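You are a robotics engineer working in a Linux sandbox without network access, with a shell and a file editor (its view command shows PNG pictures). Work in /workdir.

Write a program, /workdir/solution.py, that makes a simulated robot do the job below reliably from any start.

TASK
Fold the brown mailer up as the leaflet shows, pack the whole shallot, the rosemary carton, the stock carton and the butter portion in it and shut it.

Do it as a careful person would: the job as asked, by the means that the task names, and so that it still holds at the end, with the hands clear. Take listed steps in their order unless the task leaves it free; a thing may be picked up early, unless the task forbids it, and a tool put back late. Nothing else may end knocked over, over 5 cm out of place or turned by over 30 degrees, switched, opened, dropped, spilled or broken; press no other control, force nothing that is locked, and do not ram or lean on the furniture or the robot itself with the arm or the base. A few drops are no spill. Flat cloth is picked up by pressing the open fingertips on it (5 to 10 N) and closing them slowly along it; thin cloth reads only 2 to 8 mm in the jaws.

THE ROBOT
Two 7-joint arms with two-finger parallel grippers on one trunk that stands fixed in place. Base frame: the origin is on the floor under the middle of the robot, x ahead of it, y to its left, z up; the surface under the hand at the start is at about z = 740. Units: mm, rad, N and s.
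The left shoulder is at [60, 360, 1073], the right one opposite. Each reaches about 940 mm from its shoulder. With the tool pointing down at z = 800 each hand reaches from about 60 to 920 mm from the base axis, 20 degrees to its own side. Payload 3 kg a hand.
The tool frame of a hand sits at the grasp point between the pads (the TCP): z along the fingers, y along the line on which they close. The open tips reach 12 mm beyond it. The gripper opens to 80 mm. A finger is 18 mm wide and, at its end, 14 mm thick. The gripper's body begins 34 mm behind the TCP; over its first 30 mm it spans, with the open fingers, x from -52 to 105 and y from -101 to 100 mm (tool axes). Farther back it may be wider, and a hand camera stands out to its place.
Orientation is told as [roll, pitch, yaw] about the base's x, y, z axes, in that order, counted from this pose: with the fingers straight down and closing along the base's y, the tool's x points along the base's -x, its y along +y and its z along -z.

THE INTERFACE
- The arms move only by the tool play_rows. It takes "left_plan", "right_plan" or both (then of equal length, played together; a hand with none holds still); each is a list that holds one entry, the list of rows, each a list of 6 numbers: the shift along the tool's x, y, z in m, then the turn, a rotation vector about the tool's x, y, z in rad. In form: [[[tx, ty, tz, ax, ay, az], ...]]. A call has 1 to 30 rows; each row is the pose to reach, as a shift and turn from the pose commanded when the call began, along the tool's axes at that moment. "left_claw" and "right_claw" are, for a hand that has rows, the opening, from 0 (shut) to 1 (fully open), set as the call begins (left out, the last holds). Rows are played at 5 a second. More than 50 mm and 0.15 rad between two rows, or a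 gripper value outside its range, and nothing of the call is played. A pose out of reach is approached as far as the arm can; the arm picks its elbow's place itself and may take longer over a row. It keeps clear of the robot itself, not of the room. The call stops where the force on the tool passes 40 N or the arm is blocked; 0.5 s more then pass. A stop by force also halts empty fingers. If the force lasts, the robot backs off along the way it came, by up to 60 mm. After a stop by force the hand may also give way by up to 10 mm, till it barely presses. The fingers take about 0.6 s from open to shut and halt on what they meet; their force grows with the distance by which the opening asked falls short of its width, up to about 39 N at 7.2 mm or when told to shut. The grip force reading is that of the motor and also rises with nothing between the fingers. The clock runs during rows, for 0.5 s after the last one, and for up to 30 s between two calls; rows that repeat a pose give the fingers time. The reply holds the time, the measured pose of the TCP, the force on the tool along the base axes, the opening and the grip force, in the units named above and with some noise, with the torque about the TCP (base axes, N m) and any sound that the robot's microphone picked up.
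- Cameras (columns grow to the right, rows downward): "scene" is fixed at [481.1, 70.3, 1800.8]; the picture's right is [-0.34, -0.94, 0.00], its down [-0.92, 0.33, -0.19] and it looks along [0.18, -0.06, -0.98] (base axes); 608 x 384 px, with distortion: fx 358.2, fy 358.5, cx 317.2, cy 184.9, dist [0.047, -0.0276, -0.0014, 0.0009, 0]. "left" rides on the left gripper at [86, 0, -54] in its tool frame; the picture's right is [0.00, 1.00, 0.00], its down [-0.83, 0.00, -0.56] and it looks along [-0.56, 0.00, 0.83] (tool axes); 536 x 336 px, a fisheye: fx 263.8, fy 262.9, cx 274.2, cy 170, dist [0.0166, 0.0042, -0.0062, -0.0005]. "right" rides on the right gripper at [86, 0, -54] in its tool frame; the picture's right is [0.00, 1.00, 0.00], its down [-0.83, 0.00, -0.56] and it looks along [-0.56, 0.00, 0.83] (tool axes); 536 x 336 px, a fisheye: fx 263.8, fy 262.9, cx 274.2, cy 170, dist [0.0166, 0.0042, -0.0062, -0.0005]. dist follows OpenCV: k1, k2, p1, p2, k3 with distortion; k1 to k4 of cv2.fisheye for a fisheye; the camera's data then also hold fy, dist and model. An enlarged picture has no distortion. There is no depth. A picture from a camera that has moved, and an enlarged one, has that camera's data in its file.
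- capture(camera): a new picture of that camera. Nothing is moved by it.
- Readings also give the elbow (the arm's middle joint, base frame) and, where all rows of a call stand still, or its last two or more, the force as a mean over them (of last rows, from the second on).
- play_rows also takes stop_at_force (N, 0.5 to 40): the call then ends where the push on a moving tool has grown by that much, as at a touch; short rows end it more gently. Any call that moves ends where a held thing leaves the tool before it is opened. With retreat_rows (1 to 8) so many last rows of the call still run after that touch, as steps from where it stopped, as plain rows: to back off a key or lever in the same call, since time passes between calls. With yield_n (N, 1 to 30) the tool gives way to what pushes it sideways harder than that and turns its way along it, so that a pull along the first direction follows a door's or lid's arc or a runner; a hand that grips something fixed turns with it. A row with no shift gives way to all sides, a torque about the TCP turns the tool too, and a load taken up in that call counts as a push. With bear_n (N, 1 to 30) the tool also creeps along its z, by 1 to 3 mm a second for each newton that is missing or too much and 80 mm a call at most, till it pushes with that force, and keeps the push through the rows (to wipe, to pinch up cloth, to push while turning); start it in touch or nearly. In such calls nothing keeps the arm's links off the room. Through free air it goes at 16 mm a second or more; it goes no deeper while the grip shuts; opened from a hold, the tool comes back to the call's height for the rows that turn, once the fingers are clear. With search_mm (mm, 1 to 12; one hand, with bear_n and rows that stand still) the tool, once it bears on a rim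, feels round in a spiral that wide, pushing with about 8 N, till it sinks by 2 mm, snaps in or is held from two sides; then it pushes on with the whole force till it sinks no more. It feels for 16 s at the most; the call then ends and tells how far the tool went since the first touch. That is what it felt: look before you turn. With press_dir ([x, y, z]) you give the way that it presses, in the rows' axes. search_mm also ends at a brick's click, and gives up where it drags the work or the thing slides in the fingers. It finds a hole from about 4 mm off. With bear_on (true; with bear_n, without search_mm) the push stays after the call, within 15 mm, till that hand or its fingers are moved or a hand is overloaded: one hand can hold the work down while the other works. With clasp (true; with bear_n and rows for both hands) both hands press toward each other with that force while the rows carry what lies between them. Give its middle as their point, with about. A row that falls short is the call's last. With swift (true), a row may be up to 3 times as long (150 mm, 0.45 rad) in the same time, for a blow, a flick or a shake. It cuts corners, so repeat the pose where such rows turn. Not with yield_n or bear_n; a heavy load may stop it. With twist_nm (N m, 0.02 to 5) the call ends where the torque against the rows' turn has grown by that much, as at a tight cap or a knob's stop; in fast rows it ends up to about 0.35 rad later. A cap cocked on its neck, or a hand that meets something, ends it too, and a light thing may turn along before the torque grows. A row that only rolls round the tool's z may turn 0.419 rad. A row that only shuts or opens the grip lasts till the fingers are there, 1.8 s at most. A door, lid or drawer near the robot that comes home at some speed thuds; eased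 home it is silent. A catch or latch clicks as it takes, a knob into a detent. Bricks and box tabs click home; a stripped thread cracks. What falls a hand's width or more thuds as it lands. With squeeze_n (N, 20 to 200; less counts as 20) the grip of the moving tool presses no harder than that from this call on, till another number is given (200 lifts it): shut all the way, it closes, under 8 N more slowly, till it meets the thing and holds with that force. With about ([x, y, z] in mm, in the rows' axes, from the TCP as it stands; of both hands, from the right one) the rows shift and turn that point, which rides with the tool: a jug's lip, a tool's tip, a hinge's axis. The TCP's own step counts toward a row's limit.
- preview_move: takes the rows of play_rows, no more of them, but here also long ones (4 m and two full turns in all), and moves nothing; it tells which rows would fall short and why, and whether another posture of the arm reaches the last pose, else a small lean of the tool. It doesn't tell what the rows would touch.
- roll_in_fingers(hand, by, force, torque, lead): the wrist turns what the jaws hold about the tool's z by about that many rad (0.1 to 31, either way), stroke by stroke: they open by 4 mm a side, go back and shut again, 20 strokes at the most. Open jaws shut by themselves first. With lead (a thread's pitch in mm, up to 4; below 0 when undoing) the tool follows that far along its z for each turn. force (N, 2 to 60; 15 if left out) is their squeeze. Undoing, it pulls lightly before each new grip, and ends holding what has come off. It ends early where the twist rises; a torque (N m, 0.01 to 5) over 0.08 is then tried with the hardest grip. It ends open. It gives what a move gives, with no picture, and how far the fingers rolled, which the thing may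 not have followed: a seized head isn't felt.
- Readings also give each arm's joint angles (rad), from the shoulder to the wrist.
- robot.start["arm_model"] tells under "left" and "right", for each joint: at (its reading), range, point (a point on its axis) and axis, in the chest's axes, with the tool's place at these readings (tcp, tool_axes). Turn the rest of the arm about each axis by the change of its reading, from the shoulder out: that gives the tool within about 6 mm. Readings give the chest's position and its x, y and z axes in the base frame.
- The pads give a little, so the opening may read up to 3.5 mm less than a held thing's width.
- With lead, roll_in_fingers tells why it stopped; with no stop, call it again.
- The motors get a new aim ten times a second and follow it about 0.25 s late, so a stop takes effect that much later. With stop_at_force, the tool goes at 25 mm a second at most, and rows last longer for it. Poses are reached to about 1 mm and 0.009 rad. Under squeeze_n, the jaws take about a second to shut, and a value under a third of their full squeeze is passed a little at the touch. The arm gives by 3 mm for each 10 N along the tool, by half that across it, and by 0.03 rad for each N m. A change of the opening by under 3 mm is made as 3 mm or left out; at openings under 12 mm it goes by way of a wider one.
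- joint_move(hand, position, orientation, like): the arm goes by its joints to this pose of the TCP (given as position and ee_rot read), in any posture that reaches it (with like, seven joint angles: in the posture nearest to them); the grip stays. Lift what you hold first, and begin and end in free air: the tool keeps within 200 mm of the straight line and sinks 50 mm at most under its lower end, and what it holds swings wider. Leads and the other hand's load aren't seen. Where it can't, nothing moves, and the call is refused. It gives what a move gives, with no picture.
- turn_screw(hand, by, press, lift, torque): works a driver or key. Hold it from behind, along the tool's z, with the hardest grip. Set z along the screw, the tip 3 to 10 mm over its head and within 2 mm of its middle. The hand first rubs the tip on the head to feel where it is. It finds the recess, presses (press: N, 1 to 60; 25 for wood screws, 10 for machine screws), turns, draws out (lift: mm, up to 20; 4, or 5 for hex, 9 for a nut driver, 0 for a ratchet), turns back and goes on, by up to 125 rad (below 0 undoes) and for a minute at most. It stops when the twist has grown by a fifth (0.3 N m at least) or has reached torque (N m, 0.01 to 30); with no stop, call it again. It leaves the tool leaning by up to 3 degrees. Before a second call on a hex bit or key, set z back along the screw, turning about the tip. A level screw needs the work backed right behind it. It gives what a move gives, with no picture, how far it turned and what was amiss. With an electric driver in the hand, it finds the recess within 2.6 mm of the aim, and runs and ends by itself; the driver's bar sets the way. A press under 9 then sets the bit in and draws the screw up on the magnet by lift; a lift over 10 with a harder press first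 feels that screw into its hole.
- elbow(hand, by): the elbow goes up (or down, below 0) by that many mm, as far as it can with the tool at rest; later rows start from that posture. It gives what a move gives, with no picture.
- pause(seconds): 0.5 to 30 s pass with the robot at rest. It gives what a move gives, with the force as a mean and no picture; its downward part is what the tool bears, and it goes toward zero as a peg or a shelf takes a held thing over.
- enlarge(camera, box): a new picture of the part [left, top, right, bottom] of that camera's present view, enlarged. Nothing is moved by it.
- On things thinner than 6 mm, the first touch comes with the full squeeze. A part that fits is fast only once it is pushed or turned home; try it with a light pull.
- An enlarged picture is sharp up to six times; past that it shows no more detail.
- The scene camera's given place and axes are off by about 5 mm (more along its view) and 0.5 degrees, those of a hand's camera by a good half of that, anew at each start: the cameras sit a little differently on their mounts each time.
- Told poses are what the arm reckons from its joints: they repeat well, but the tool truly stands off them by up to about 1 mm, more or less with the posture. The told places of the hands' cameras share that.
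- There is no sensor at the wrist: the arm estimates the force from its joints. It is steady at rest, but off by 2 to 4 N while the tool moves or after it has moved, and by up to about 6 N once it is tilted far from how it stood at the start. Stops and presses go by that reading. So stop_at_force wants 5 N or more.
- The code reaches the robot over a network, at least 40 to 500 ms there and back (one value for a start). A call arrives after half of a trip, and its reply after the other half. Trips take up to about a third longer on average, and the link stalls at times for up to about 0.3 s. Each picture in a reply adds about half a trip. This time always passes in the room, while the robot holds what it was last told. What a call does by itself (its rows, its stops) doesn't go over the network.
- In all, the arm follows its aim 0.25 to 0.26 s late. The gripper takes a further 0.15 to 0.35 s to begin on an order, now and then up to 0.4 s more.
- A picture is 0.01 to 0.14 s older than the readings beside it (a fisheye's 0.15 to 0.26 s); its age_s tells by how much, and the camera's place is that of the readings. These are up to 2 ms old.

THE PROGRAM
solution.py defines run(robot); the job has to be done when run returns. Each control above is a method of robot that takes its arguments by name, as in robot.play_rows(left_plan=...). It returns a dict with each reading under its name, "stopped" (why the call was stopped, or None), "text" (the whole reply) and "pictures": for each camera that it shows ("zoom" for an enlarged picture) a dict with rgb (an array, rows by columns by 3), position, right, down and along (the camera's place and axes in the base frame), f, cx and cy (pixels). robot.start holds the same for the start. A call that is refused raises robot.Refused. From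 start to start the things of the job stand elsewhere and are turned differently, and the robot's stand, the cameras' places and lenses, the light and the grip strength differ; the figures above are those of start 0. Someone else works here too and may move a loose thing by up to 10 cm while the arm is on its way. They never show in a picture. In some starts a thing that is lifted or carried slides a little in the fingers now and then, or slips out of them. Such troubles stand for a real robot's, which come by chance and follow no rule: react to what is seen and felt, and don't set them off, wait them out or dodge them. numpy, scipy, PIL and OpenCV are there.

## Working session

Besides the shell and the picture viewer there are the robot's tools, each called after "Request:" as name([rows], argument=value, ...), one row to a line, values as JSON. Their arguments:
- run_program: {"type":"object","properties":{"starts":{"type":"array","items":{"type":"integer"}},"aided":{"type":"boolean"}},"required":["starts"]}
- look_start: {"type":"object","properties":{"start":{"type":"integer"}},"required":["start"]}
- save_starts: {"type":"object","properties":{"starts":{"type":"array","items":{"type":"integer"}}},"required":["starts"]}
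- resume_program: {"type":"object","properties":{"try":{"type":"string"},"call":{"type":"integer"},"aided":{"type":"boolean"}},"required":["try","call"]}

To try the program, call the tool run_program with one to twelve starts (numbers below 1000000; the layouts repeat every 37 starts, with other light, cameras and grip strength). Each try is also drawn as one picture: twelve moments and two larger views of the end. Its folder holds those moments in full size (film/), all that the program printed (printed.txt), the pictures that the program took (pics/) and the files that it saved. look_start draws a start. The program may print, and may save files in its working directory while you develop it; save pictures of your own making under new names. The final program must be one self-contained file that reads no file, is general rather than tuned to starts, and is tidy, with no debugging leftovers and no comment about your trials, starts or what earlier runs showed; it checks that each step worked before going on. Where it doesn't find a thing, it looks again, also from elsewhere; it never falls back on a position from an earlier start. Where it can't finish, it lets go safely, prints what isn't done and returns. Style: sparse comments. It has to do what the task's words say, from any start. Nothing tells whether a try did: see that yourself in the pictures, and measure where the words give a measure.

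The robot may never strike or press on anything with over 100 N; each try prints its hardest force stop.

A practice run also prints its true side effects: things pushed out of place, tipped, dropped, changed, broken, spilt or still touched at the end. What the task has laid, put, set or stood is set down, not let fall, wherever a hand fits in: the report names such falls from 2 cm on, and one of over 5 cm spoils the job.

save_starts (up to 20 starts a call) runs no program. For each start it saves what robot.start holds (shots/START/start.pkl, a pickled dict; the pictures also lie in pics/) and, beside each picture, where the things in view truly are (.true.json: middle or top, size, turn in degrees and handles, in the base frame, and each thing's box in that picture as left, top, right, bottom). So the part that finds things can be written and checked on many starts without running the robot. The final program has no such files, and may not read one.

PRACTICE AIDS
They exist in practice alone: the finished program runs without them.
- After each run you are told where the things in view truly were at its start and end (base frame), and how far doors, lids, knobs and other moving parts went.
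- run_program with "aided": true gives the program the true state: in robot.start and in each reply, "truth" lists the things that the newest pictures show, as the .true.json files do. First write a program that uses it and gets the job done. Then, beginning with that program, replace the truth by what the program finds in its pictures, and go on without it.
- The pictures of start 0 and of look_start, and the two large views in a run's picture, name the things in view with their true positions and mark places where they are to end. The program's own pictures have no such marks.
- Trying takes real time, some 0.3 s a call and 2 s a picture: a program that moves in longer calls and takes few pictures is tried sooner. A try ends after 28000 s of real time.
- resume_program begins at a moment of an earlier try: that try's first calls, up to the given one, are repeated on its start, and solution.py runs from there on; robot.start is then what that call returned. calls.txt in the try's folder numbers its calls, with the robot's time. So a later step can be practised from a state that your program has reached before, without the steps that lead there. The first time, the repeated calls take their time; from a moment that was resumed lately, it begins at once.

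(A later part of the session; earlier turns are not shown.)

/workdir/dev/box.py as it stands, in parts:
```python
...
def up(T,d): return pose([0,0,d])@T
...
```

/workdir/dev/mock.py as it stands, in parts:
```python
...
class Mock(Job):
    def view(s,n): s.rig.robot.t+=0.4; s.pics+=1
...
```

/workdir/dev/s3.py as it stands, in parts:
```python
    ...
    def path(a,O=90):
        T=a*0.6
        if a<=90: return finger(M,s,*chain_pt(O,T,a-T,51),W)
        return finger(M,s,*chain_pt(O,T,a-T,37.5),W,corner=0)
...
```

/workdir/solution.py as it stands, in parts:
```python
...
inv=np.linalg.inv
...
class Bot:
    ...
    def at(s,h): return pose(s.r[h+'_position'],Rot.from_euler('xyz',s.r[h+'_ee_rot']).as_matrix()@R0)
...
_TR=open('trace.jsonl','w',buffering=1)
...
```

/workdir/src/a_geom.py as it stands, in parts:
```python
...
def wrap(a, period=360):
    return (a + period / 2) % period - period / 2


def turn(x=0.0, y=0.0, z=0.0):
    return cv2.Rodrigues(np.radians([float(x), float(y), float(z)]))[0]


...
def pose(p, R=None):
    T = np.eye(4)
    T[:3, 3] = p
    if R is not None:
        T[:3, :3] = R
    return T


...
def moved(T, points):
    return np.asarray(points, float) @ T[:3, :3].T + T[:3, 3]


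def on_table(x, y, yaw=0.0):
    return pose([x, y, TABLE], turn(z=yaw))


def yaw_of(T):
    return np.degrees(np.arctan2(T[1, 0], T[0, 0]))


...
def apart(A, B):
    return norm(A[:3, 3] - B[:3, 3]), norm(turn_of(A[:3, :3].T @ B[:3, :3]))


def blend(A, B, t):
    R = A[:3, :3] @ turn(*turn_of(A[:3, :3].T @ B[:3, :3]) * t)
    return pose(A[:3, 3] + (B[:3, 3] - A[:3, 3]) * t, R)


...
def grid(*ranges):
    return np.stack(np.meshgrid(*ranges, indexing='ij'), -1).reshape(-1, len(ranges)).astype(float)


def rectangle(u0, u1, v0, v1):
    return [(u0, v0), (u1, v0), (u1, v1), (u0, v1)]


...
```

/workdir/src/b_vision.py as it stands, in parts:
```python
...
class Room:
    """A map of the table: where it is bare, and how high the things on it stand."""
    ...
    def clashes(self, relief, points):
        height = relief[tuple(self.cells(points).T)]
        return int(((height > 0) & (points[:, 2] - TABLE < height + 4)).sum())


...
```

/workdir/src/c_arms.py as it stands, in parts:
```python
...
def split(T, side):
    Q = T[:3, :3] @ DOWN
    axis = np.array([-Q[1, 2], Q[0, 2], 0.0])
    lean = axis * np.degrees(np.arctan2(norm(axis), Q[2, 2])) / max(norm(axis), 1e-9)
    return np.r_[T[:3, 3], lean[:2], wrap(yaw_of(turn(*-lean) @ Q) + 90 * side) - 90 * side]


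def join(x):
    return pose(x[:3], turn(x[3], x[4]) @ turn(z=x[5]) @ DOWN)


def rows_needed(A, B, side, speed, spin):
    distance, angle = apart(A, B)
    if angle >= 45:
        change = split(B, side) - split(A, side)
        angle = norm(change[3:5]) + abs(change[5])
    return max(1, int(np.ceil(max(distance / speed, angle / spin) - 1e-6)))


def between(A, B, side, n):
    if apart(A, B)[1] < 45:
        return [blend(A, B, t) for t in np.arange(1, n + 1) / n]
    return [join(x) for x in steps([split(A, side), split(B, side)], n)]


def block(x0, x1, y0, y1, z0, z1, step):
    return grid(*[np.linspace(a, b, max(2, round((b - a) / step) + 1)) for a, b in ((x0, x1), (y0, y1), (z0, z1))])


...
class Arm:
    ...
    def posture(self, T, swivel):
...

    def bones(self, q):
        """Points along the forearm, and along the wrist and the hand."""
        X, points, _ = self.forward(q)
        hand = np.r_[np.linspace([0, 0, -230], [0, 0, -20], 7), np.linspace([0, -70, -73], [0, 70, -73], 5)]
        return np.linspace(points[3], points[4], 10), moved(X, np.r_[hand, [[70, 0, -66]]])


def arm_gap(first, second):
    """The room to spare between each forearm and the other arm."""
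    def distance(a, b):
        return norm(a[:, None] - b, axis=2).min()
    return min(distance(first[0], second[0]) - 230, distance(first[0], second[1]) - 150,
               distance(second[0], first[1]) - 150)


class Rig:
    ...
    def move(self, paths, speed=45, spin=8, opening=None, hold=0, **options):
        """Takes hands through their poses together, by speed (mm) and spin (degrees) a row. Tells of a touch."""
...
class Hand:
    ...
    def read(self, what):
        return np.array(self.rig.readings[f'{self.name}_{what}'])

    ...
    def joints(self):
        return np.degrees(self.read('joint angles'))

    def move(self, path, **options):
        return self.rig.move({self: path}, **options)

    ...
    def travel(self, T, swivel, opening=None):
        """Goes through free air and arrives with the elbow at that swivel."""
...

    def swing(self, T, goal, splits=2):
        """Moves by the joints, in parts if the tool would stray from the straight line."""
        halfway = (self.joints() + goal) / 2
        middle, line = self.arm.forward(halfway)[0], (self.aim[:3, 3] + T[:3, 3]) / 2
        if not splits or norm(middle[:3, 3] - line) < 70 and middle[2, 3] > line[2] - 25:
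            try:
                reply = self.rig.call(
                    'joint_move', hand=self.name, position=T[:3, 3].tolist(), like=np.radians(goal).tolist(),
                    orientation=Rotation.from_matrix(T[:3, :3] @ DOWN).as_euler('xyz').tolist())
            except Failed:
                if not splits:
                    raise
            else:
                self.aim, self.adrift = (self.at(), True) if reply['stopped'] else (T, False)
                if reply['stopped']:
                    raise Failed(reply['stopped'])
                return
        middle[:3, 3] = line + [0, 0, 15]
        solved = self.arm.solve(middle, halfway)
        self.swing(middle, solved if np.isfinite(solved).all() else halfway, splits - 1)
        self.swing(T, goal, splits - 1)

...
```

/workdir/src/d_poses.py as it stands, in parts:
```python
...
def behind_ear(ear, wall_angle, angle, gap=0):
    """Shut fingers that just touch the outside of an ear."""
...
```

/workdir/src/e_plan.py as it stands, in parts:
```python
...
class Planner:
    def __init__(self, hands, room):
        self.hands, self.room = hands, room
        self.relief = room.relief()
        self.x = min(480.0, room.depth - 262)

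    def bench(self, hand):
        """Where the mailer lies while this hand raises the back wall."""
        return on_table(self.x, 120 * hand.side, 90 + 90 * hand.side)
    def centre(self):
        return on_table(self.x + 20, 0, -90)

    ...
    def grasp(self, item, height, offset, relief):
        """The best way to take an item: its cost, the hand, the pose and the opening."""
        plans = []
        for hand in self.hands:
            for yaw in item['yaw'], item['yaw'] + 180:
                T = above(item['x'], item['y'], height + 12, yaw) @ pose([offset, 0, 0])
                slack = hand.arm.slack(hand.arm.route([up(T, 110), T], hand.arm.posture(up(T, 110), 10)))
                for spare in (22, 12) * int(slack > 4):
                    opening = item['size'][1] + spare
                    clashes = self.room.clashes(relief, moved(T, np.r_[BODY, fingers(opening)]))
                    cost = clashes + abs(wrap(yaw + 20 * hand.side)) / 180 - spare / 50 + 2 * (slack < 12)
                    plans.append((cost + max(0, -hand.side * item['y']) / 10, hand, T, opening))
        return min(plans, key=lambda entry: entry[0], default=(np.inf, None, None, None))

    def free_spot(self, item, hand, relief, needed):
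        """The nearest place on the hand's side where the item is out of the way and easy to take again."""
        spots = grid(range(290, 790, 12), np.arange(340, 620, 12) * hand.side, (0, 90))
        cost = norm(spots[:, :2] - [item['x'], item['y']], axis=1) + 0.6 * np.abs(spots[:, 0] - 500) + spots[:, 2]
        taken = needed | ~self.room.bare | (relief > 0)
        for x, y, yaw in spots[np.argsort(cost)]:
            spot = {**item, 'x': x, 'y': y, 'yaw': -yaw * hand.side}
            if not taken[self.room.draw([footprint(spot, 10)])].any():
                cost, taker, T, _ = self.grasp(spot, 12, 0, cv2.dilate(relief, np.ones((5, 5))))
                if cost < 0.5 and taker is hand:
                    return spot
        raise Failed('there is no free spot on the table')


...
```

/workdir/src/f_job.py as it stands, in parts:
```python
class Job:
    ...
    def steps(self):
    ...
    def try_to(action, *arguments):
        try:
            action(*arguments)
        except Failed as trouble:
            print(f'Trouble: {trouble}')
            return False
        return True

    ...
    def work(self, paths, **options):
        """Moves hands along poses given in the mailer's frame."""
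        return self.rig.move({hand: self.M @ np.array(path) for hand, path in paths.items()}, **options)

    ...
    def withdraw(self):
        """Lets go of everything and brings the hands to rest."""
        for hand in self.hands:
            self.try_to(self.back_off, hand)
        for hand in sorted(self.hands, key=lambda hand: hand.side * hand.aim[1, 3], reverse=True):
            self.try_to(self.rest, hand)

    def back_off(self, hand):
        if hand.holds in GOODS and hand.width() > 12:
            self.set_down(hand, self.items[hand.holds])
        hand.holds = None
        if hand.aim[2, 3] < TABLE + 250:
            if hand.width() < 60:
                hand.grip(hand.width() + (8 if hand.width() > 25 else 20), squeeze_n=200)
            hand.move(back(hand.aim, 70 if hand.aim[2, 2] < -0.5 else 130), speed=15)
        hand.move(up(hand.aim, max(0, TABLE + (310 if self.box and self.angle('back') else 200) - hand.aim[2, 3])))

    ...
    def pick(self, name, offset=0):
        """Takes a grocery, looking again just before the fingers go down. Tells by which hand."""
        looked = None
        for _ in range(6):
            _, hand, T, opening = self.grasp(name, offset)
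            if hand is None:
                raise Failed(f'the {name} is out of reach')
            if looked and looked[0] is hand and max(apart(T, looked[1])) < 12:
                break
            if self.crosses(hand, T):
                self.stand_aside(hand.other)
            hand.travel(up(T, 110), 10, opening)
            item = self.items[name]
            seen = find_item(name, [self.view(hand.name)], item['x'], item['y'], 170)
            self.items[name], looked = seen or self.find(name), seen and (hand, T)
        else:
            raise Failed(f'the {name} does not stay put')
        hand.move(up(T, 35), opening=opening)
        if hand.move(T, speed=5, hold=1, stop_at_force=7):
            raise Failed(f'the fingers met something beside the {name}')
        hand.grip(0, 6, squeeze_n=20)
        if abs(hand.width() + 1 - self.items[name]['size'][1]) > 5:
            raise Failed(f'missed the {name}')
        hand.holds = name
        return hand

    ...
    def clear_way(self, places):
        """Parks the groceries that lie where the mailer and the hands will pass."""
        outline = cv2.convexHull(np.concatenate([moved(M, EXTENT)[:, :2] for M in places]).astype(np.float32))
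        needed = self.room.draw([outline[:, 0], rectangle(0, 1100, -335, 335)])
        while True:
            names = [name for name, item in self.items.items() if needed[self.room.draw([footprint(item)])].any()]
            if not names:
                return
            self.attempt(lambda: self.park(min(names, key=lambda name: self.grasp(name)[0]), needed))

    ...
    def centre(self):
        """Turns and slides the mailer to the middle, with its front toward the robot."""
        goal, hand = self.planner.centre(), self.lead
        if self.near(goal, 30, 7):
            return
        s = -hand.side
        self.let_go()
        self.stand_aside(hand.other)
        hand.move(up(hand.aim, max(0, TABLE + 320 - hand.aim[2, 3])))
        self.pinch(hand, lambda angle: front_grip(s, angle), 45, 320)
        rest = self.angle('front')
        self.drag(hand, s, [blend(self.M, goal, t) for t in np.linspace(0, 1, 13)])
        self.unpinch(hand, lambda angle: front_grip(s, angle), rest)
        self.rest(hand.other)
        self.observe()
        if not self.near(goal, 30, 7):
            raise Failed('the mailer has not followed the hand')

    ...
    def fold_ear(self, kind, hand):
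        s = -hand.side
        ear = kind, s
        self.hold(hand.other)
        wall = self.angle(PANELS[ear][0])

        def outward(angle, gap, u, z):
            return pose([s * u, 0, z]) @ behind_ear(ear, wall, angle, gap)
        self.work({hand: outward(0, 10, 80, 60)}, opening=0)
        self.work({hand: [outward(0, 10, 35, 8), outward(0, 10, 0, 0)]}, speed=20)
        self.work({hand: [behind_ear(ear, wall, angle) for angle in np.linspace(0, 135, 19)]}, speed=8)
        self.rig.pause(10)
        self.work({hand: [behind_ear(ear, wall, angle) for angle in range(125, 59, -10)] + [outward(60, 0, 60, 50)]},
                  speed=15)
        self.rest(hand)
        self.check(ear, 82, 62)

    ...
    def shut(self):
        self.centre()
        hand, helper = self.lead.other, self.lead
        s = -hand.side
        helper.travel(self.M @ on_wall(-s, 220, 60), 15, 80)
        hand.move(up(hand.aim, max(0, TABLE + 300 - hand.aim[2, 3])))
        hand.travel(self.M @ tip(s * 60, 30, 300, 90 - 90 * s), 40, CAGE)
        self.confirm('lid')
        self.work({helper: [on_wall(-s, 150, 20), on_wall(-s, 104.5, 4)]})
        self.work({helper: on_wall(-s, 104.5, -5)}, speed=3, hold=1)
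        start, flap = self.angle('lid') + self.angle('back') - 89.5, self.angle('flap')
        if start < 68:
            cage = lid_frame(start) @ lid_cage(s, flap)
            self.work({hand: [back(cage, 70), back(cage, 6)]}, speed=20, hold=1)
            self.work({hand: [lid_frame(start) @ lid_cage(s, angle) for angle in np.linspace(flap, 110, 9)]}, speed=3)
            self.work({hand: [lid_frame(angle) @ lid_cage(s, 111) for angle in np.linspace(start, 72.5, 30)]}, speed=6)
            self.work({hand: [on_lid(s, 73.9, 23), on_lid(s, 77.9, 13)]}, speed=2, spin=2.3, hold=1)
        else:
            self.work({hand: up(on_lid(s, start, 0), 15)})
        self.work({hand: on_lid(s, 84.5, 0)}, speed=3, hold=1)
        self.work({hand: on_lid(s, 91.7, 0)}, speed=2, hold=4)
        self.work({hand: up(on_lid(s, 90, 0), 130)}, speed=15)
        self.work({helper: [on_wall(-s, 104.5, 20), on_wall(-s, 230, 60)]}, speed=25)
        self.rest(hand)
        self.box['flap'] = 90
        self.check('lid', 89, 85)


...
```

```bash
cd /workdir && cat dev/s4.py dev/s5.py dev/s6.py; cat runs/071*/solution.py | tail -30
```

```text
def LID(B=89.5,l=0): return fB(B)@fL(l)
def flap_grip(M,s,t,l=0,u=78,r=32,tilt=12,press=0,B=89.5):
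    R=axes([0,1,0],[-s*c_(tilt),-s_(tilt),0])
    return M@LID(B,l)@pose([0,-press,0])@fT(t)@pose(np.array([s*u,266.6+r,1.6])-12*R[:,2],R)
def wing_grip(M,s,e,r=34,d=85,tilt=0,B=89.5,l=0):
    R=axes([0,1,0],[-s*c_(tilt),-s_(tilt),0])
    return M@LID(B,l)@fW(s,e)@pose(np.array([s*(97+r),132.2+d,1.6])-12*R[:,2],R)
def lidpt(lam,d,r): return np.array([70.3-d*c_(lam)-r*s_(lam),64.8+d*s_(lam)-r*c_(lam)])
def palm(M,s,u,v,z,roll=0):
    R=axes([0,-s_(roll),c_(roll)],[-s,0,0])
    return M@pose(np.array([s*u,v,z])+34*R[:,2],R)
def both(f,*a,**k): return dict(left=f(-1,*a,**k),right=f(1,*a,**k))
def seat(b,w,s,M):
    T=lambda z,u=105,th=0: tip(M,s*u,-5,z,270,s*th)
    for i in range(3):
        b.go(**{w:T(28,101,-7)},v=2,w=0.04,claws={w:22/80},hold=1); b.claw(w,0,4); st3(b,'clamp',M,[w])
        if b.r[w+'_grip_width']<13: break
        b.go(**{w:T(28,102,2)},v=2,w=0.02,hold=1); st3(b,'roll2',M,[w])
        b.go(**{w:T(29,104,11)},v=2,w=0.02,hold=3); st3(b,'roll11',M,[w])
        b.go(**{w:T(27,105,0)},v=2,w=0.04,hold=1); st3(b,'roll0',M,[w])
        if b.r[w+'_grip_width']<13: break
    for W in (6.5,5.5,7.5):
        heard='click' in b.r['text'] 
        b.claw(w,14/80,2); b.go(**{w:T(25)},v=2); heard|='click' in b.claw(w,W/80,5)['text']; st3(b,f'W{W}',M,[w])
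        heard|='click' in b.go(**{w:T(12)},v=1.5,hold=2)['text']; st3(b,'z12',M,[w])
        for i in range(3):
            if heard: break
            wait(b,2); st3(b,'  w',M,[w]); heard|='click' in b.r['text']
        if heard or ang(b,('left' if s<0 else 'right')+' wall top')>84: break
    b.go(**{w:T(10)},v=1.5,hold=2); wait(b,3); st3(b,'set',M,[w])
    b.go(**{w:T(23)},v=4); b.claw(w,0.35,3); b.go(**{w:[T(110),side(M,w)]}); st3(b,'done',M,[w])
def flap(b,M,hands):
    S={h:-SG[h] for h in hands}; G=lambda f:{h:f(s) for h,s in S.items()}
    b.go(**G(lambda s:[back(flap_grip(M,s,0),40),flap_grip(M,s,0)]),v=25,claws={h:0.4 for h in S},hold=1)
    b.go(**G(lambda s:flap_grip(M,s,0)),claws={h:0 for h in S},hold=4); st3(b,'fpinch',M,hands)
    for t0,t1 in ((0,50),(50,100)):
        b.go(**G(lambda s:[flap_grip(M,s,t,press=2.5) for t in np.linspace(t0,t1,9)]),hold=1); st3(b,f't{t1}',M,hands)
    wait(b,3)
    b.go(**G(lambda s:[flap_grip(M,s,t,press=1) for t in np.linspace(95,55,7)]),hold=1); st3(b,'t55',M,hands)
    b.go(**G(lambda s:flap_grip(M,s,55)),claws={h:0.3 for h in S},hold=3)
    b.go(**G(lambda s:back(flap_grip(M,s,55),110))); st3(b,'foff',M,hands)
def wings(b,M,e0):
    G=lambda s,t,d=0: back(wing_grip(M,s,e0[s]+(50-e0[s])*t),d)
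    b.go(**both(lambda s:[G(s,0,70),G(s,0,40)]),claws=dict(left=.4,right=.4)); b.go(**both(G,0),v=20,hold=1)
    b.go(**both(G,0),claws=dict(left=0,right=0),hold=4); st3(b,'wpinch',M)
    b.go(**both(lambda s:[G(s,t) for t in np.linspace(0,1,15)]),hold=1); st3(b,'w50',M); wait(b,2)
    E={-1:25,1:46}
    b.go(**both(lambda s:[wing_grip(M,s,e) for e in np.linspace(50,E[s],6)]))
    b.go(**both(lambda s:wing_grip(M,s,E[s])),claws=dict(left=1,right=1),hold=3); st3(b,'wopen',M)
    def P(s,e,x=0):
        v,z=lidpt(91,95,53.3*s_(e)-22); return palm(M,s,97+53.3*c_(e)+1.6*s_(e)+x,v,z,2)
    b.go(**both(lambda s:P(s,E[s],12)),v=15,hold=1); st3(b,'palm0',M); b.pic('left'); print('CALL',b.n)
    for t0,t1 in ((0,1),):
        b.go(**both(lambda s:[P(s,E[s]+(90-E[s])*t,-t) for t in np.linspace(t0,t1,12)]),v=7,hold=1); st3(b,f'palm{t1}',M)
def tuck_pose(M,lam,d,tau,W):
    R=axes([-1,0,0],[0,s_(tau),-c_(tau)]); y=np.sign(R[1,1]); v,z=lidpt(lam,d,-1.6)
    return M@pose(np.array([0,v,z])-R@[0,y*W/2,12],R)
def tuck_geo(lam,d,t,rho):
    a=lidpt(lam,d,-1.6); f=lidpt(lam,134.4+rho*c_(t)+1.6*s_(t),rho*s_(t)-1.6*c_(t))-a
    return np.degrees(np.arctan2(-f[1],-f[0])),np.hypot(*f)
def tuck(b,M,h='left'):
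    T=lambda *a: tuck_pose(M,*a)
    b.go(**{h:[up(T(62,112,0,80),30),T(62,112,0,80)]},claws={h:1})
    b.go(**{h:[T(50,112,0,80),T(40,112,8,80),T(32,112,18,80)]},v=6,hold=1); st3(b,'l32',M,[h]); b.pic(h)
    for t,rho in ((70,50),(82,43),(92,37),(101,32),(108,30)):
        tau,W=tuck_geo(30,112,t,rho); b.go(**{h:T(30,112,tau,W)},v=3,w=.04,claws={h:W/80},hold=2); st3(b,f't{t} {tau:.0f} {W:.0f}',M,[h])
    for lam in (26,23,20):
        tau,W=tuck_geo(lam,112,108,30); b.go(**{h:T(lam,112,tau,W)},v=2,hold=1); st3(b,f'l{lam}',M,[h])
    b.pic(h); b.go(**{h:T(19,112,20,50)},v=4,w=.08,claws={h:50/80},hold=1); st3(b,'rel',M,[h])
    b.go(**{h:[T(12,112,5,50),T(5,112,0,50)]},v=3,hold=1); st3(b,'l5',M,[h])
    b.go(**{h:T(-2,112,0,50)},v=2,hold=1); st3(b,'l0',M,[h]); wait(b,8); st3(b,'held',M,[h])
    b.go(**{h:up(T(0,112,0,50),120)},v=15); st3(b,'off',M,[h]); wait(b,5); st3(b,'end',M,[h]); b.pic('scene')
def wing_cage(M,s,ut,w,gap=8,d=85,lam=91):
    v,z=lidpt(lam,d,w/2-1.6-gap)
    return M@pose([s*(ut+12),v,z],axes([0,0,1],[-s,0,0]))
def overbend(b,M,W=20):
    C=lambda w: dict(left=w/80,right=w/80)
    b.go(**both(lambda s:back(b.cmd['left' if s<0 else 'right'],90)),v=20)
    b.go(**both(lambda s:wing_cage(M,s,140,32,11)),claws=C(32),hold=2); st3(b,'wc0',M)
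    for ut in (100,80,56):
        b.go(**both(lambda s:wing_cage(M,s,ut,32,11)),v=6,hold=1); st3(b,f'wc{ut}',M)
    b.go(**both(lambda s:wing_cage(M,s,56,W,1)),claws=C(W),hold=4); st3(b,'wclose',M)
    wait(b,6); st3(b,'held',M)
    wing_off(b,M)
def wing_off(b,M):
    C=lambda w: dict(left=w/80,right=w/80)
    for w in (36,56,76):
        b.go(**both(lambda s:wing_cage(M,s,56,w,1)),v=5,claws=C(w)); st3(b,f'wopen{w}',M)
    b.go(**both(lambda s:[wing_cage(M,s,70,76,5),wing_cage(M,s,200,76,5)])); st3(b,'woff',M)
def cage(M,lam,t,W,rel=-40,rho=32,push=0):
    tau=rel+91-lam; R=axes([-1,0,0],[0,s_(tau),-c_(tau)]); y=np.sign(R[1,1])
    v,z=lidpt(lam,134.4+(rho-push)*c_(t)+1.6*s_(t),(rho-push)*s_(t)-1.6*c_(t))
    return M@pose(np.array([0,v,z])-R@[0,-y*W/2,12],R)
def stop_pose(M,u=10,v=71.5,z=46,l=38): return tip(M,u,v,z,90,0,l,(-9,0,12))
def shut(b,M,h='left'):
    T=lambda *a,**k: cage(M,*a,**k); o='right'
    b.go(**{h:[back(T(91,55,44),30),back(T(91,55,44),6)]},claws={h:44/80},v=20,hold=1)
    b.go(**{h:[T(91,t,44,push=2) for t in np.linspace(55,110,9)]},v=3); st3(b,'t110',M,[h])
    L=lambda l0,l1: [T(l,111,43,-42,push=2) for l in np.linspace(l0,l1,int((l0-l1)/2.5)+1)[1:]]
    b.go(**{h:L(91,48)},v=6); st3(b,'l57',M,[h])
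    b.go(right=[stop_pose(M,130,100,50),stop_pose(M,10,95)]); b.go(right=stop_pose(M),v=5); st3(b,'stop',M); print('CALL',b.n)
    for l0,l1 in ((48,40),(40,30),(30,24),(24,18)):
        b.go(**{h:L(l0,l1)},v=5,hold=1); st3(b,f'l{l1}',M)
        if l1 in (30,18): b.pic(h)
    print('CALL',b.n)
    P=lambda *a: tuck_pose(M,*a)
    b.go(**{h:P(17,104,15,60)},v=3,w=.06,claws={h:60/80},hold=1); st3(b,'rel',M,[h])
    b.go(**{h:[P(12,104,5,60),P(5,104,0,60)]},v=3,hold=1); st3(b,'l5',M,[h])
    b.go(**{h:P(-2,104,0,60)},v=2,hold=1); st3(b,'l0',M,[h]); wait(b,3); st3(b,'held',M,[h])
    b.go(**{h:up(P(0,104,0,60),120)},right=[stop_pose(M,10,100,50),stop_pose(M,200,150,150)],v=15); st3(b,'off',M,[h])
def finish(b,M,h,W):
    X=inv(M)@b.cmd[h]; y=np.sign(X[1,1]); p=(X@[0,y*W/2,12,1])[1:3]-[70.3,64.8]; tau=np.degrees(np.arctan2(X[1,2],-X[2,2]))
    lam=np.degrees(np.arctan2(p[1],-p[0])-np.arcsin(1.6/np.hypot(*p))); d=np.hypot(*p); print('rear tip',lam,d,tau)
    P=lambda l,t: tuck_pose(M,l,d,t,W)
    b.go(**{h:[P(lam-3,tau-8),P(lam-7,tau-18)]},v=2,w=.04,hold=1); st3(b,'roll',M,[h])
    b.go(**{h:[P(6,0)]},v=3,hold=1); st3(b,'l6',M,[h])
    b.go(**{h:P(-0.7,0)},v=2,hold=1); st3(b,'l0',M,[h]); 
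    b.go(**{h:up(P(0,0),120)},v=15); st3(b,'off',M,[h])
def pack(b,M,h,name,u,v,off,yaw=0,tz=12,slide=0):
    t=b.truth().get(name) or b.items[name]; c=np.array(t['centre']); a=near_yaw(h,t['yaw']); w=t['size'][1]
    if abs(a)>90: a-=180*np.sign(a)
    G=lambda z: down([c[0],c[1],752+z],a)@pose([off,0,0])
    b.go(**{h:[G(130),G(tz)]},claws={h:(w+22)/80},hold=1); b.claw(h,0,5,squeeze_n=20); w=b.r[h+'_grip_width']
    P=lambda z,dv=0: tip(M,u,v+dv-off,z,270+yaw)
    b.go(**{h:[G(105),tip(M,-SG[h]*300,-65,105,270),tip(M,u,-65,105,270+yaw),P(105,-4 if slide else 0),P(32,-4 if slide else 0)]},hold=1); st3(b,name,M,[h])
    b.go(**{h:P(21,-4 if slide else 0)},v=4,stop_at_force=8); st3(b,'down',M,[h])
    if slide: b.go(**{h:pose(M[:3,1]*(slide+4))@b.cmd[h]},v=4,hold=1)
    b.claw(h,(w+7)/80,3,squeeze_n=200); b.go(**{h:up(b.cmd[h],90)}); b.pic(h); b.go(**{h:[tip(M,u,-65,110,270),tip(M,-SG[h]*300,-65,130,270)]})
    for n in b.items:
        if n in b.truth(): o=b.truth()[n]; print('   ',n,np.round((inv(true_frame(b))@np.r_[o['centre'],1])[:3]),round(o['yaw']-b.truth()['brown mailer']['yaw']),o['tilt'])
def wall_press(M,z=0): return up(tip(M,110,0,66,0,20),z)
def shut2(b,M,h='left',U=-15):
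    T=lambda *a,**k: pose(M[:3,0]*U)@cage(M,*a,**k)
    b.go(right=[wall_press(M,20,150),wall_press(M,4)],claws=dict(right=1)); b.go(right=wall_press(M,-5),v=3,hold=1); st3(b,'press',M,['right'])
    b.go(**{h:[back(T(91,55,44),30),back(T(91,55,44),6)]},claws={h:44/80},v=20,hold=1)
    b.go(**{h:[T(91,t,44,push=2) for t in np.linspace(55,110,9)]},v=3); st3(b,'t110',M,[h])
    L=lambda l0,l1: [T(l,111,43,-42,push=2) for l in np.linspace(l0,l1,int((l0-l1)/2.5)+1)[1:]]
    for l0,l1 in ((91,48),(48,28),(28,18)):
        b.go(**{h:L(l0,l1)},v=6,hold=1); st3(b,f'l{l1}',M)
    b.pic(h); print('CALL',b.n)
    finish(b,M@pose([U,0,0]),h,44)
    b.go(right=[wall_press(M,20),wall_press(M,150,250)],left=side(M,'left')); b.pic('scene'); b.pic('left'); b.pic('right')
def wall_press(M,z=0,u=104.5,s=1):
    R=axes([0,0,1],[-s*c_(8),0,-s_(8)])
    return M@pose(np.array([s*u,0,66.3+z])-R@[-9,0,12],R)
def pack(b,M,h,name,u,v,off,yaw=0,tz=12,slide=0):
    t=b.truth().get(name) or b.items[name]; c=np.array(t['centre']); a=near_yaw(h,t['yaw']); w=t['size'][1]
    if abs(a)>90: a-=180*np.sign(a)
    G=lambda z: down([c[0],c[1],752+z],a)@pose([off,0,0])
    b.go(**{h:[G(130),G(tz)]},claws={h:(w+22)/80},hold=1); b.claw(h,0,5,squeeze_n=20); w=b.r[h+'_grip_width']
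    P=lambda z,dv=0: tip(M,u,v+dv-off,z,270+yaw)
    b.go(**{h:[G(105),tip(M,-SG[h]*300,-65,105,270),tip(M,u,-65,105,270+yaw),P(105,-4 if slide else 0),P(32,-4 if slide else 0)]},hold=1); st3(b,name,M,[h])
    b.go(**{h:P(21,-4 if slide else 0)},v=4,stop_at_force=8); st3(b,'down',M,[h])
    if slide: b.go(**{h:pose(M[:3,1]*(slide+4))@b.cmd[h]},v=4,hold=1)
    b.claw(h,(w+7)/80,3,squeeze_n=200); b.go(**{h:up(b.cmd[h],90)}); b.pic(h); b.go(**{h:[tip(M,u,-65,110,270),tip(M,-SG[h]*300,-65,130,270)]})
    for n in b.items:
        if n in b.truth(): o=b.truth()[n]; print('   ',n,np.round((inv(true_frame(b))@np.r_[o['centre'],1])[:3]),round(o['yaw']-b.truth()['brown mailer']['yaw']),o['tilt'])
def wall_press(M,z=0): return up(tip(M,110,0,66,0,20),z)
def shut2(b,M,h='left',U=-15):
    T=lambda *a,**k: pose(M[:3,0]*U)@cage(M,*a,**k)
    b.go(right=[wall_press(M,20,150),wall_press(M,4)],claws=dict(right=1)); b.go(right=wall_press(M,-5),v=3,hold=1); st3(b,'press',M,['right'])
    b.go(**{h:[back(T(91,55,44),30),back(T(91,55,44),6)]},claws={h:44/80},v=20,hold=1)
    b.go(**{h:[T(91,t,44,push=2) for t in np.linspace(55,110,9)]},v=3); st3(b,'t110',M,[h])
    L=lambda l0,l1: [T(l,111,43,-42,push=2) for l in np.linspace(l0,l1,int((l0-l1)/2.5)+1)[1:]]
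    for l0,l1 in ((91,48),(48,28),(28,18)):
        b.go(**{h:L(l0,l1)},v=6,hold=1); st3(b,f'l{l1}',M)
    b.pic(h); print('CALL',b.n)
    finish(b,M@pose([U,0,0]),h,44)
    b.go(right=[wall_press(M,20),wall_press(M,150,250)],left=side(M,'left')); b.pic('scene'); b.pic('left'); b.pic('right')
def wall_press(M,z=0,u=104.5,s=1):
    R=axes([0,0,1],[-s*c_(8),0,-s_(8)])
    return M@pose(np.array([s*u,0,66.3+z])-R@[-9,0,12],R)
def main(b):
    M=true_frame(b); b.go(left=up(b.cmd['left'],150),right=wall_press(M,40,200))
    swing(b,'left',up(cage(M@pose([-40,0,0]),91,55,44,-10),60),40); print('CALL',b.n); shut2(b,M,U=0)
```

```bash
cd /workdir && python3 - <<'E'
import re
def sub(f,a,b,n=1):
    s=open(f).read(); assert s.count(a)>=1,(f,a); s=s.replace(a,b) if n==0 else s.replace(a,b,n); open(f,'w').write(s)
c='src/c_arms.py'
sub(c,'''def rows_needed(A, B, side, speed, spin):
    distance, angle = apart(A, B)
    if angle >= 45:
''','''def wide_turn(A, B):
    return apart(A, B)[1] >= 45 and max(A[2, 2], B[2, 2]) < -0.5


def rows_needed(A, B, side, speed, spin):
    distance, angle = apart(A, B)
    if wide_turn(A, B):
''')
sub(c,'''    if apart(A, B)[1] < 45:
        return [blend(A, B, t) for t in np.arange(1, n + 1) / n]
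    return [join(x) for x in steps([split(A, side), split(B, side)], n)]
''','''    if wide_turn(A, B):
        return [join(x) for x in steps([split(A, side), split(B, side)], n)]
    return [blend(A, B, t) for t in np.arange(1, n + 1) / n]
''')
sub(c,'''    def bones(self, q):''','''    def aloft(self, T, height):
        """T raised to that height at least. Near the shoulder it leans outward, which spares the elbow."""
        outward = (T[:3, 3] - moved(self.chest, self.points[1]))[:2]
        x, y = np.interp(norm(outward), [280, 380], [20, 0]) * outward / norm(outward)
        return pose([*T[:2, 3], max(T[2, 3], TABLE + height)], turn(-y, x) @ T[:3, :3])

    def bones(self, q):''')
sub(c,'''    def swing(self, T, goal, splits=2):''','''    def prepare(self, poses, opening, swivels=(0, 20, 40, 60)):
        """Travels to the first of the poses, in the posture that suits them all."""
        others = self.other.arm.bones(self.other.joints())

        def merit(swivel):
            route = self.arm.route(poses, self.arm.posture(poses[0], swivel))
            if self.arm.slack(route) < 0:
                return -np.inf
            gap = min(arm_gap(others, self.arm.bones(q)) for q in route)
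            return min(self.arm.slack(route), gap / 3, 20) - np.abs(route[0] - self.joints()).max() / 30
        self.travel(poses[0], max(swivels, key=merit), opening)

    def rise(self, height):
        if self.aim[2, 3] < TABLE + height:
            self.move(self.arm.aloft(self.aim, height))

    def swing(self, T, goal, splits=2):''')
e='src/e_plan.py'
sub(e,'''                slack = hand.arm.slack(hand.arm.route([up(T, 110), T], hand.arm.posture(up(T, 110), 10)))
                for spare in (22, 12) * int(slack > 4):''','''                poses = [hand.arm.aloft(T, 135), up(T, 35), T]
                slack = hand.arm.slack(hand.arm.route(poses, hand.arm.posture(poses[0], 15)))
                for spare in (22, 12) * int(slack > 1):''')
sub(e,"spots = grid(range(290, 790, 12)","spots = grid(range(380, 790, 12)")
sub(e,'''        self.x = min(480.0, room.depth - 262)
''','''        self.x = min(480.0, room.depth - 262)
        reach = block(self.x - 50, self.x + 90, -420, 420, TABLE + 30, TABLE + 30, 10)
        self.y = min((0, -12, 12, -24, 24), key=lambda y: room.clashes(self.relief, reach + [0, y, 0]))
''')
sub(e,"on_table(self.x + 20, 0, -90)","on_table(self.x + 20, self.y, -90)")
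f='src/f_job.py'
sub(f,"hand.move(up(hand.aim, max(0, TABLE + (310 if self.box and self.angle('back') else 200) - hand.aim[2, 3])))","hand.rise(310 if self.box and self.angle('back') else 200)")
sub(f,"hand.travel(up(T, 110), 10, opening)","hand.travel(hand.arm.aloft(T, 135), 15, opening)")
sub(f,"hand.move(up(hand.aim, max(0, TABLE + 320 - hand.aim[2, 3])))","hand.rise(320)")
sub(f,"hand.move(up(hand.aim, max(0, TABLE + 300 - hand.aim[2, 3])))","hand.rise(300)")
sub(f,"rectangle(0, 1100, -335, 335)","rectangle(0, 1100, self.planner.y - 335, self.planner.y + 335)")
sub(f,'''        self.work({hand: outward(0, 10, 80, 60)}, opening=0)
        self.work({hand: [outward(0, 10, 35, 8), outward(0, 10, 0, 0)]}, speed=20)
        self.work({hand: [behind_ear(ear, wall, angle) for angle in np.linspace(0, 135, 19)]}, speed=8)
''','''        path = [behind_ear(ear, wall, angle) for angle in np.linspace(0, 135, 19)]
        hand.prepare(self.M @ [outward(0, 10, 110, 110), *path[::3]], 0)
        self.work({hand: outward(0, 10, 35, 8)})
        self.work({hand: outward(0, 10, 0, 0)}, speed=20)
        self.work({hand: path}, speed=8)
''')
E
time python3 dev/mock.py [32,5] 99 v
```

```text
start 32
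   find the mailer and the groceries t=12 n=3 sw=0 pics=6 {}
   park rosemary [472, 194, -62] [548, 376, 0]
   front right -40 180
   raise the front wall t=152 n=50 sw=17 pics=11 {'slack': (6, 'rq4@back_off:84<withdraw:73'), 'box': (-1, 'lid@raise_front:299'), 'hand': (10, '@raise_front:305'), 'lowy': (-88, 'l@release:221<set_down:216')}
   drag left -1 -82 [480. 120.]
   raise the back wall t=314 n=99 sw=27 pics=21 {'box': (-1, 'flap@swing:392<raise_back:409'), 'lowy': (-6, 'l@raise_back:395')}
   drag right 1 -180 [500.   0.]
   fold in a front ear t=407 n=133 sw=33 pics=31 {'box': (-2, "('wing', 1)@drag:364<centre:432")}
   fold in a back ear t=461 n=147 sw=40 pics=33 {'box': (4, "('front ear', -1)@fold_ear:472")}
   fold in a front ear t=510 n=167 sw=40 pics=39 {'slack': (5, 'rq4@rest:65<let_go:458'), 'box': (0, "('front ear', 1)@unpinch:353<let_go:457")}
   fold in a back ear t=564 n=181 sw=47 pics=41 {'box': (4, "('front ear', 1)@fold_ear:472")}
   roll and lock a side wall t=629 n=211 sw=47 pics=43 {'box': (1, "('front ear', 1)@move:518<lock_side:548"), 'hand': (24, '@fold_side:486'), 'lowy': (-61, 'r@lift_side:507<fold_side:482')}
   roll and lock a side wall t=714 n=254 sw=47 pics=49 {'box': (0, "('back ear', -1)@move:518<lock_side:545"), 'lowy': (-61, 'l@lift_side:507<fold_side:482'), 'hand': (24, '@fold_side:486')}
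   FAILED pack the butter the butter is out of reach
start 5
   find the mailer and the groceries t=12 n=3 sw=0 pics=6 {}
   park rosemary [480, 249, -50] [560, 364, 0]
   park shallot [640, 304, -166] [680, 364, 0]
   park butter [448, -336, 58] [764, 352, 0]
   front left -40 0
   raise the front wall t=187 n=64 sw=13 pics=13 {'clash': (-10, 'l@set_down:214<park:236'), 'box': (-1, 'lid@raise_front:299'), 'hand': (10, '@raise_front:305'), 'lowy': (-76, 'l@release:221<set_down:216')}
   drag left 1 -172 [ 480. -120.]
   raise the back wall t=350 n=112 sw=22 pics=23 {'slack': (-99, 'l@unpinch:353<raise_back:384'), 'clash': (-45, 'r@pinch:346<raise_back:393'), 'box': (-1, 'flap@swing:392<raise_back:409'), 'tipbox': (3, 'front@rest:65<withdraw:75'), 'arm': (-59, '@rest:65<withdraw:75'), 'hand': (0, '@rest:65<withdraw:75'), 'lowy': (-6, 'r@raise_back:395')}
   drag left -1 0 [500. -24.]
   fold in a front ear t=443 n=146 sw=28 pics=33 {'clash': (-429, 'r@fold_ear:470'), 'box': (-2, 'lid@drag:364<centre:432'), 'lowy': (-7, 'r@fold_ear:470')}
   fold in a back ear t=497 n=160 sw=35 pics=35 {'clash': (-12, 'r@fold_ear:472'), 'box': (4, "('front ear', 1)@fold_ear:472"), 'lowy': (-19, 'r@fold_ear:470')}
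   fold in a front ear t=546 n=180 sw=35 pics=41 {'slack': (6, 'lq4@rest:65<let_go:458'), 'clash': (-76, 'r@pinch:345<hold:446'), 'box': (0, "('front ear', -1)@unpinch:353<let_go:457")}
   fold in a back ear t=600 n=194 sw=42 pics=43 {'box': (4, "('front ear', -1)@fold_ear:472")}
   roll and lock a side wall t=665 n=224 sw=42 pics=45 {'clash': (-65, 'r@lift_side:506<fold_side:482'), 'box': (1, "('front ear', -1)@move:518<lock_side:548"), 'hand': (24, '@fold_side:486'), 'lowy': (-37, 'l@lift_side:507<fold_side:482')}
   roll and lock a side wall t=750 n=267 sw=42 pics=51 {'clash': (-20, 'r@unpinch:356<let_go:457'), 'box': (0, "('back ear', 1)@move:518<lock_side:545"), 'lowy': (-85, 'r@lift_side:507<fold_side:482'), 'hand': (24, '@fold_side:486')}
   pack the butter t=797 n=288 sw=45 pics=55 {'box': (2, "('top', 1)@release:221<pack:260"), 'lowy': (-65, 'l@pick:186<pack:244')}
   pack the rosemary t=833 n=302 sw=46 pics=59 {'box': (0, "('top', -1)@pack:258"), 'lowy': (-80, 'l@pick:186<pack:244')}
   pack the stock t=869 n=317 sw=49 pics=63 {'clash': (-10, 'r@pack:263'), 'box': (1, "('top', 1)@pack:258"), 'lowy': (-119, 'r@pick:186<pack:244')}
   pack the shallot t=896 n=329 sw=49 pics=67 {'box': (1, "('top', 1)@release:221<pack:260"), 'lowy': (-78, 'l@pick:186<pack:244')}
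   crease the tuck flap t=930 n=342 sw=51 pics=71 {'box': (-1, "('wing', 1)@crease_flap:574")}
   fold in the lid wings t=987 n=365 sw=54 pics=75 {'clash': (-13, 'r@open_wings:613<crease_wings:591'), 'box': (-1, "('wing', 1)@crease_wings:598")}
   shut the lid t=1047 n=385 sw=60 pics=79 {'clash': (-16, 'r@shut:637'), 'box': (-2, 'flap@shut:637'), 'tipbox': (21, 'flap@rest:65<shut:645')}
real	0m34.458s
user	0m34.320s
sys	0m0.176s
```

```bash
cd /workdir && cat > dev/wrap.py <<'E'


# ---- development wrapper
import builtins, json, pickle, zlib, base64, time as _time, traceback, sys
_LOG=open('log.txt','w',buffering=1); _TR=open('trace.jsonl','w',buffering=1)
J=None; _N=[0]; _T0=_time.time()
def print(*a): builtins.print(f"[{_N[0]} {J.rig.readings['time']:.0f}]" if J else '',*a,file=_LOG)
SHORT={'front wall':'front','back wall':'back','lid':'lid','tuck flap':'flap'}
for _s,_n in ((-1,'left'),(1,'right')):
    SHORT.update({f'{_n} front ear':('front ear',_s),f'{_n} back ear':('back ear',_s),f'{_n} outer wall':('outer',_s),f'{_n} wall top':('top',_s),f'{_n} inner wall':('inner',_s),f'{_n} lid wing':('wing',_s)})
TN={'butter':'butter portion','rosemary':'rosemary carton','stock':'stock carton','shallot':'whole shallot'}
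def _short(k): return k if isinstance(k,str) else 'LR'[k[1]>0]+''.join(w[0] for w in k[0].split())
def _truth(): return {t['name']:t for t in J.rig.readings.get('truth',[])}
def _tframe():
    t=_truth()
    if 'brown mailer' not in t: return None
    m=t['brown mailer']; c=np.array(m['centre'],float); a=m['yaw']
    loc={'left outer wall':(-108.2,0),'right outer wall':(108.2,0),'front wall':(0,-69),'back wall':(0,69)}
    for k,l in (('left inner wall',(-178,0)),('right inner wall',(178,0)),('lid',(0,132.2)),('tuck flap',(0,266.6))):
        if 'brown mailer '+k in t and abs(t['brown mailer '+k]['pivot'][2]-741.6)<1.5: loc[k]=l
    A=[(0,0)];B=[c[:2]]
    for k,l in loc.items():
        if 'brown mailer '+k in t: A.append(l); B.append(t['brown mailer '+k]['pivot'][:2])
    A=np.array(A,float);B=np.array(B,float)
    if len(A)>2:
        a0=A-A.mean(0); b0=B-B.mean(0); a=np.degrees(np.arctan2((a0[:,0]*b0[:,1]-a0[:,1]*b0[:,0]).sum(),(a0*b0).sum()))
        c[:2]=B.mean(0)-turn(z=a)[:2,:2]@A.mean(0)
    return on_table(c[0],c[1],a)
def _tang(): t=_truth(); return {v:t['brown mailer '+k]['now'] for k,v in SHORT.items() if 'brown mailer '+k in t}
def _state():
    b=J.box
    if not b: return ''
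    M=_tframe(); A=_tang(); s='(%.0f %.0f %.0f)'%(b['x'],b['y'],b['yaw'])
    if M is not None: d=inv(M)@J.M; s+=' err(%.1f %.1f %.1f)'%(d[0,3],d[1,3],yaw_of(d))
    return s+' '+' '.join(f"{_short(k)}={b.get(k,0):.0f}"+(f"/{A[k]:.0f}" if k in A else '') for k in PANELS if b.get(k) or abs(A.get(k,0))>2)
def _where():
    f=sys._getframe(); L=[]
    while f:
        if isinstance(f.f_locals.get('self'),Job) and f.f_code.co_name not in ('work','both','attempt','<lambda>','<listcomp>','view'): L.append(f'{f.f_code.co_name}:{f.f_lineno}')
        f=f.f_back
    return '<'.join(L[:3])
def _notes(r): return ' / '.join(l for l in r['text'].split('\n') if not l.startswith(('left_','right_','time','chest')) and 'joints allow' not in l)
_call=Rig.call
def call(self,control,**k):
    r=_call(self,control,**k); _N[0]+=1
    if J:
        R=self.readings; t=_truth(); M=_tframe()
        _TR.write(json.dumps(dict({k:v for k,v in R.items() if k.startswith(('left_','right_','time'))},n=_N[0],c=control,at=_where(),note=_notes(r),
            box={str(k):v for k,v in (J.box or {}).items()},err={n:c.error.tolist() for n,c in J.cameras.items()},
            tm=None if M is None else [M[0,3],M[1,3],yaw_of(M),t['brown mailer']['centre'][2]],ta={_short(k):v for k,v in _tang().items()},
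            ti={n:t[k]['centre']+[t[k]['yaw'],t[k].get('tilt')] for n,k in TN.items() if k in t}),default=float)+'\n')
        if control not in('capture','enlarge') and (r['stopped'] or 'heard' in r['text'] or 'out of reach' in r['text']) and 'as much as was asked' not in r['text']: print('  !',_where(),_notes(r)[:150])
    return r
Rig.call=call
_fit=fit; _last=[None]
def fit(*a,**k): r=_fit(*a,**k); _last[0]=r; return r
_observe=Job.observe
def observe(self,*a,**k):
    try: r=_observe(self,*a,**k)
    finally: L=_last[0]; print('  obs',_where().replace('observe:','').split('<',1)[-1],'sh%.2f n%d sp%.1f'%(L[2],L[3],max(L[1]['x'],L[1]['y'],3*L[1]['yaw'])),_state())
    return r
Job.observe=observe
_find=find_item
def find_item(name,views,*a,**k):
    r=_find(name,views,*a,**k); t=_truth().get(TN[name])
    e='' if not(r and t) else 'err(%.1f %.1f %.0f)'%(r['x']-t['centre'][0],r['y']-t['centre'][1],wrap(r['yaw']-t['yaw'],180))
    if J.planner or not r or (t and np.hypot(r['x']-t['centre'][0],r['y']-t['centre'][1])>3): print('  item',name,r and '(%.0f %.0f %.0f) w%d sc%.2f'%(r['x'],r['y'],r['yaw'],r['size'][1],r['score']),e)
    return r
_inhand=Job.in_hand
def in_hand(self,hand,*a):
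    r=_inhand(self,hand,*a); t=_truth().get(TN[hand.holds]); T=hand.at()
    print('  inhand',hand.holds,np.round(r,1),t and np.round((T[:2,3]-t['centre'][:2])@T[:2,0],1)); return r
Job.in_hand=in_hand
def _save(k):
    d={a:v for a,v in J.__dict__.items() if a not in('rig','hands','scene','planner','lead','room','cameras')}
    d=dict(job=d,lead=J.lead.name,room=J.room.__dict__,cams={n:c.__dict__ for n,c in J.cameras.items()},hands={h.name:(h.aim,h.holds,h.adrift) for h in J.hands},k=k,n=_N[0],
           start={a:v for a,v in J.rig.robot.start.items() if a in('arm_model','chest position','chest axes')},time=J.rig.readings['time'])
    open(f'ck{k}.txt','w').write(base64.b64encode(zlib.compress(pickle.dumps(d))).decode())
def run(robot):
    global J
    ck=CK and pickle.loads(zlib.decompress(base64.b64decode(CK)))
    if ck:
        for a,v in ck['start'].items(): robot.start.setdefault(a,v)
    J=job=Job(robot); k0=0
    try:
        if ck:
            job.__dict__.update(ck['job']); job.lead=getattr(job.rig,ck['lead']); job.room=Room.__new__(Room); job.room.__dict__.update(ck['room']); job.planner=Planner(job.hands,job.room)
            for n,c in ck['cams'].items(): job.cameras[n].__dict__.update(c)
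            for h in job.hands: h.aim,h.holds,h.adrift=ck['hands'][h.name]
            k0=ck['k']; _N[0]=ck['n']; job.scene=job.view('scene')
        hook(job)
        for k,(name,step) in enumerate(job.steps()):
            if k<k0: continue
            if k>UPTO: return
            t=_time.process_time(); print(f'== {k} {name}')
            if not job.try_to(job.attempt,step): print('NOT DONE',name); return
            _save(k+1); print(f'   ok cpu{_time.process_time()-t:.0f} real{_time.time()-_T0:.0f}',_state())
        job.withdraw(); print('DONE',_state())
    except Exception: print(traceback.format_exc())
def hook(job): pass
E
cat > dev/build.py <<'E'
"""build.py final | build.py UPTO [rundir step] [hookfile]"""
import sys,glob,pickle,zlib,base64,re,py_compile
s=''.join(open(f).read() for f in sorted(glob.glob('/workdir/src/[a-f]_*.py')))
a=sys.argv[1:]
if a[0]!='final':
    hook=a.pop() if a[-1].endswith('.py') else None
    ck=''
    if len(a)>1:
        d=glob.glob('/workdir/runs/'+a[1]+'*')[0]; ck=open(f'{d}/ck{a[2]}.txt').read(); c=pickle.loads(zlib.decompress(base64.b64decode(ck))); print(d,'n',c['n'],'time',c['time'])
        for l in open(d+'/calls.txt'):
            if re.match(r'\s*(%d|%d|%d)\b'%(c['n']-1,c['n'],c['n']+1),l): print(l.strip()[:100])
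    s+=open('/workdir/dev/wrap.py').read()+f'UPTO={a[0]}\nCK={ck!r}\n'+(open(hook).read() if hook else '')
open('/workdir/solution.py','w').write(s); py_compile.compile('/workdir/solution.py',doraise=True)
E
python3 dev/build.py 0; head -5 runs/072_start10/calls.txt; cat runs/072_start10/truth.json | head -c 600
```

```text
1 2.0 s play_rows
2 2.1 s capture
3 2.2 s capture
4 2.4 s capture
5 2.6 s enlarge
{"brown mailer": {"name": "brown mailer", "centre": [422.0, -12.0, 741.0], "size": [216.0, 138.0, 3.0], "yaw": -109.0, "tilt": 0, "foot_top_z": [740.0, 743.0]}, "whole shallot": {"name": "whole shallot", "centre": [384.0, 301.0, 755.0], "size": [54.0, 34.0, 31.0], "yaw": -53.0, "tilt": 0, "foot_top_z": [740.0, 771.0]}, "brown mailer inside": {"name": "brown mailer inside", "top": [426.0, -13.0, 743.0], "size": [172.0, 111.0], "yaw": -109.0}, "rosemary carton": {"name": "rosemary carton", "centre": [517.0, 424.0, 751.0], "size": [120.0, 45.0, 22.0], "yaw": 78.0, "tilt": 0, "foot_top_z": [740.0,
```

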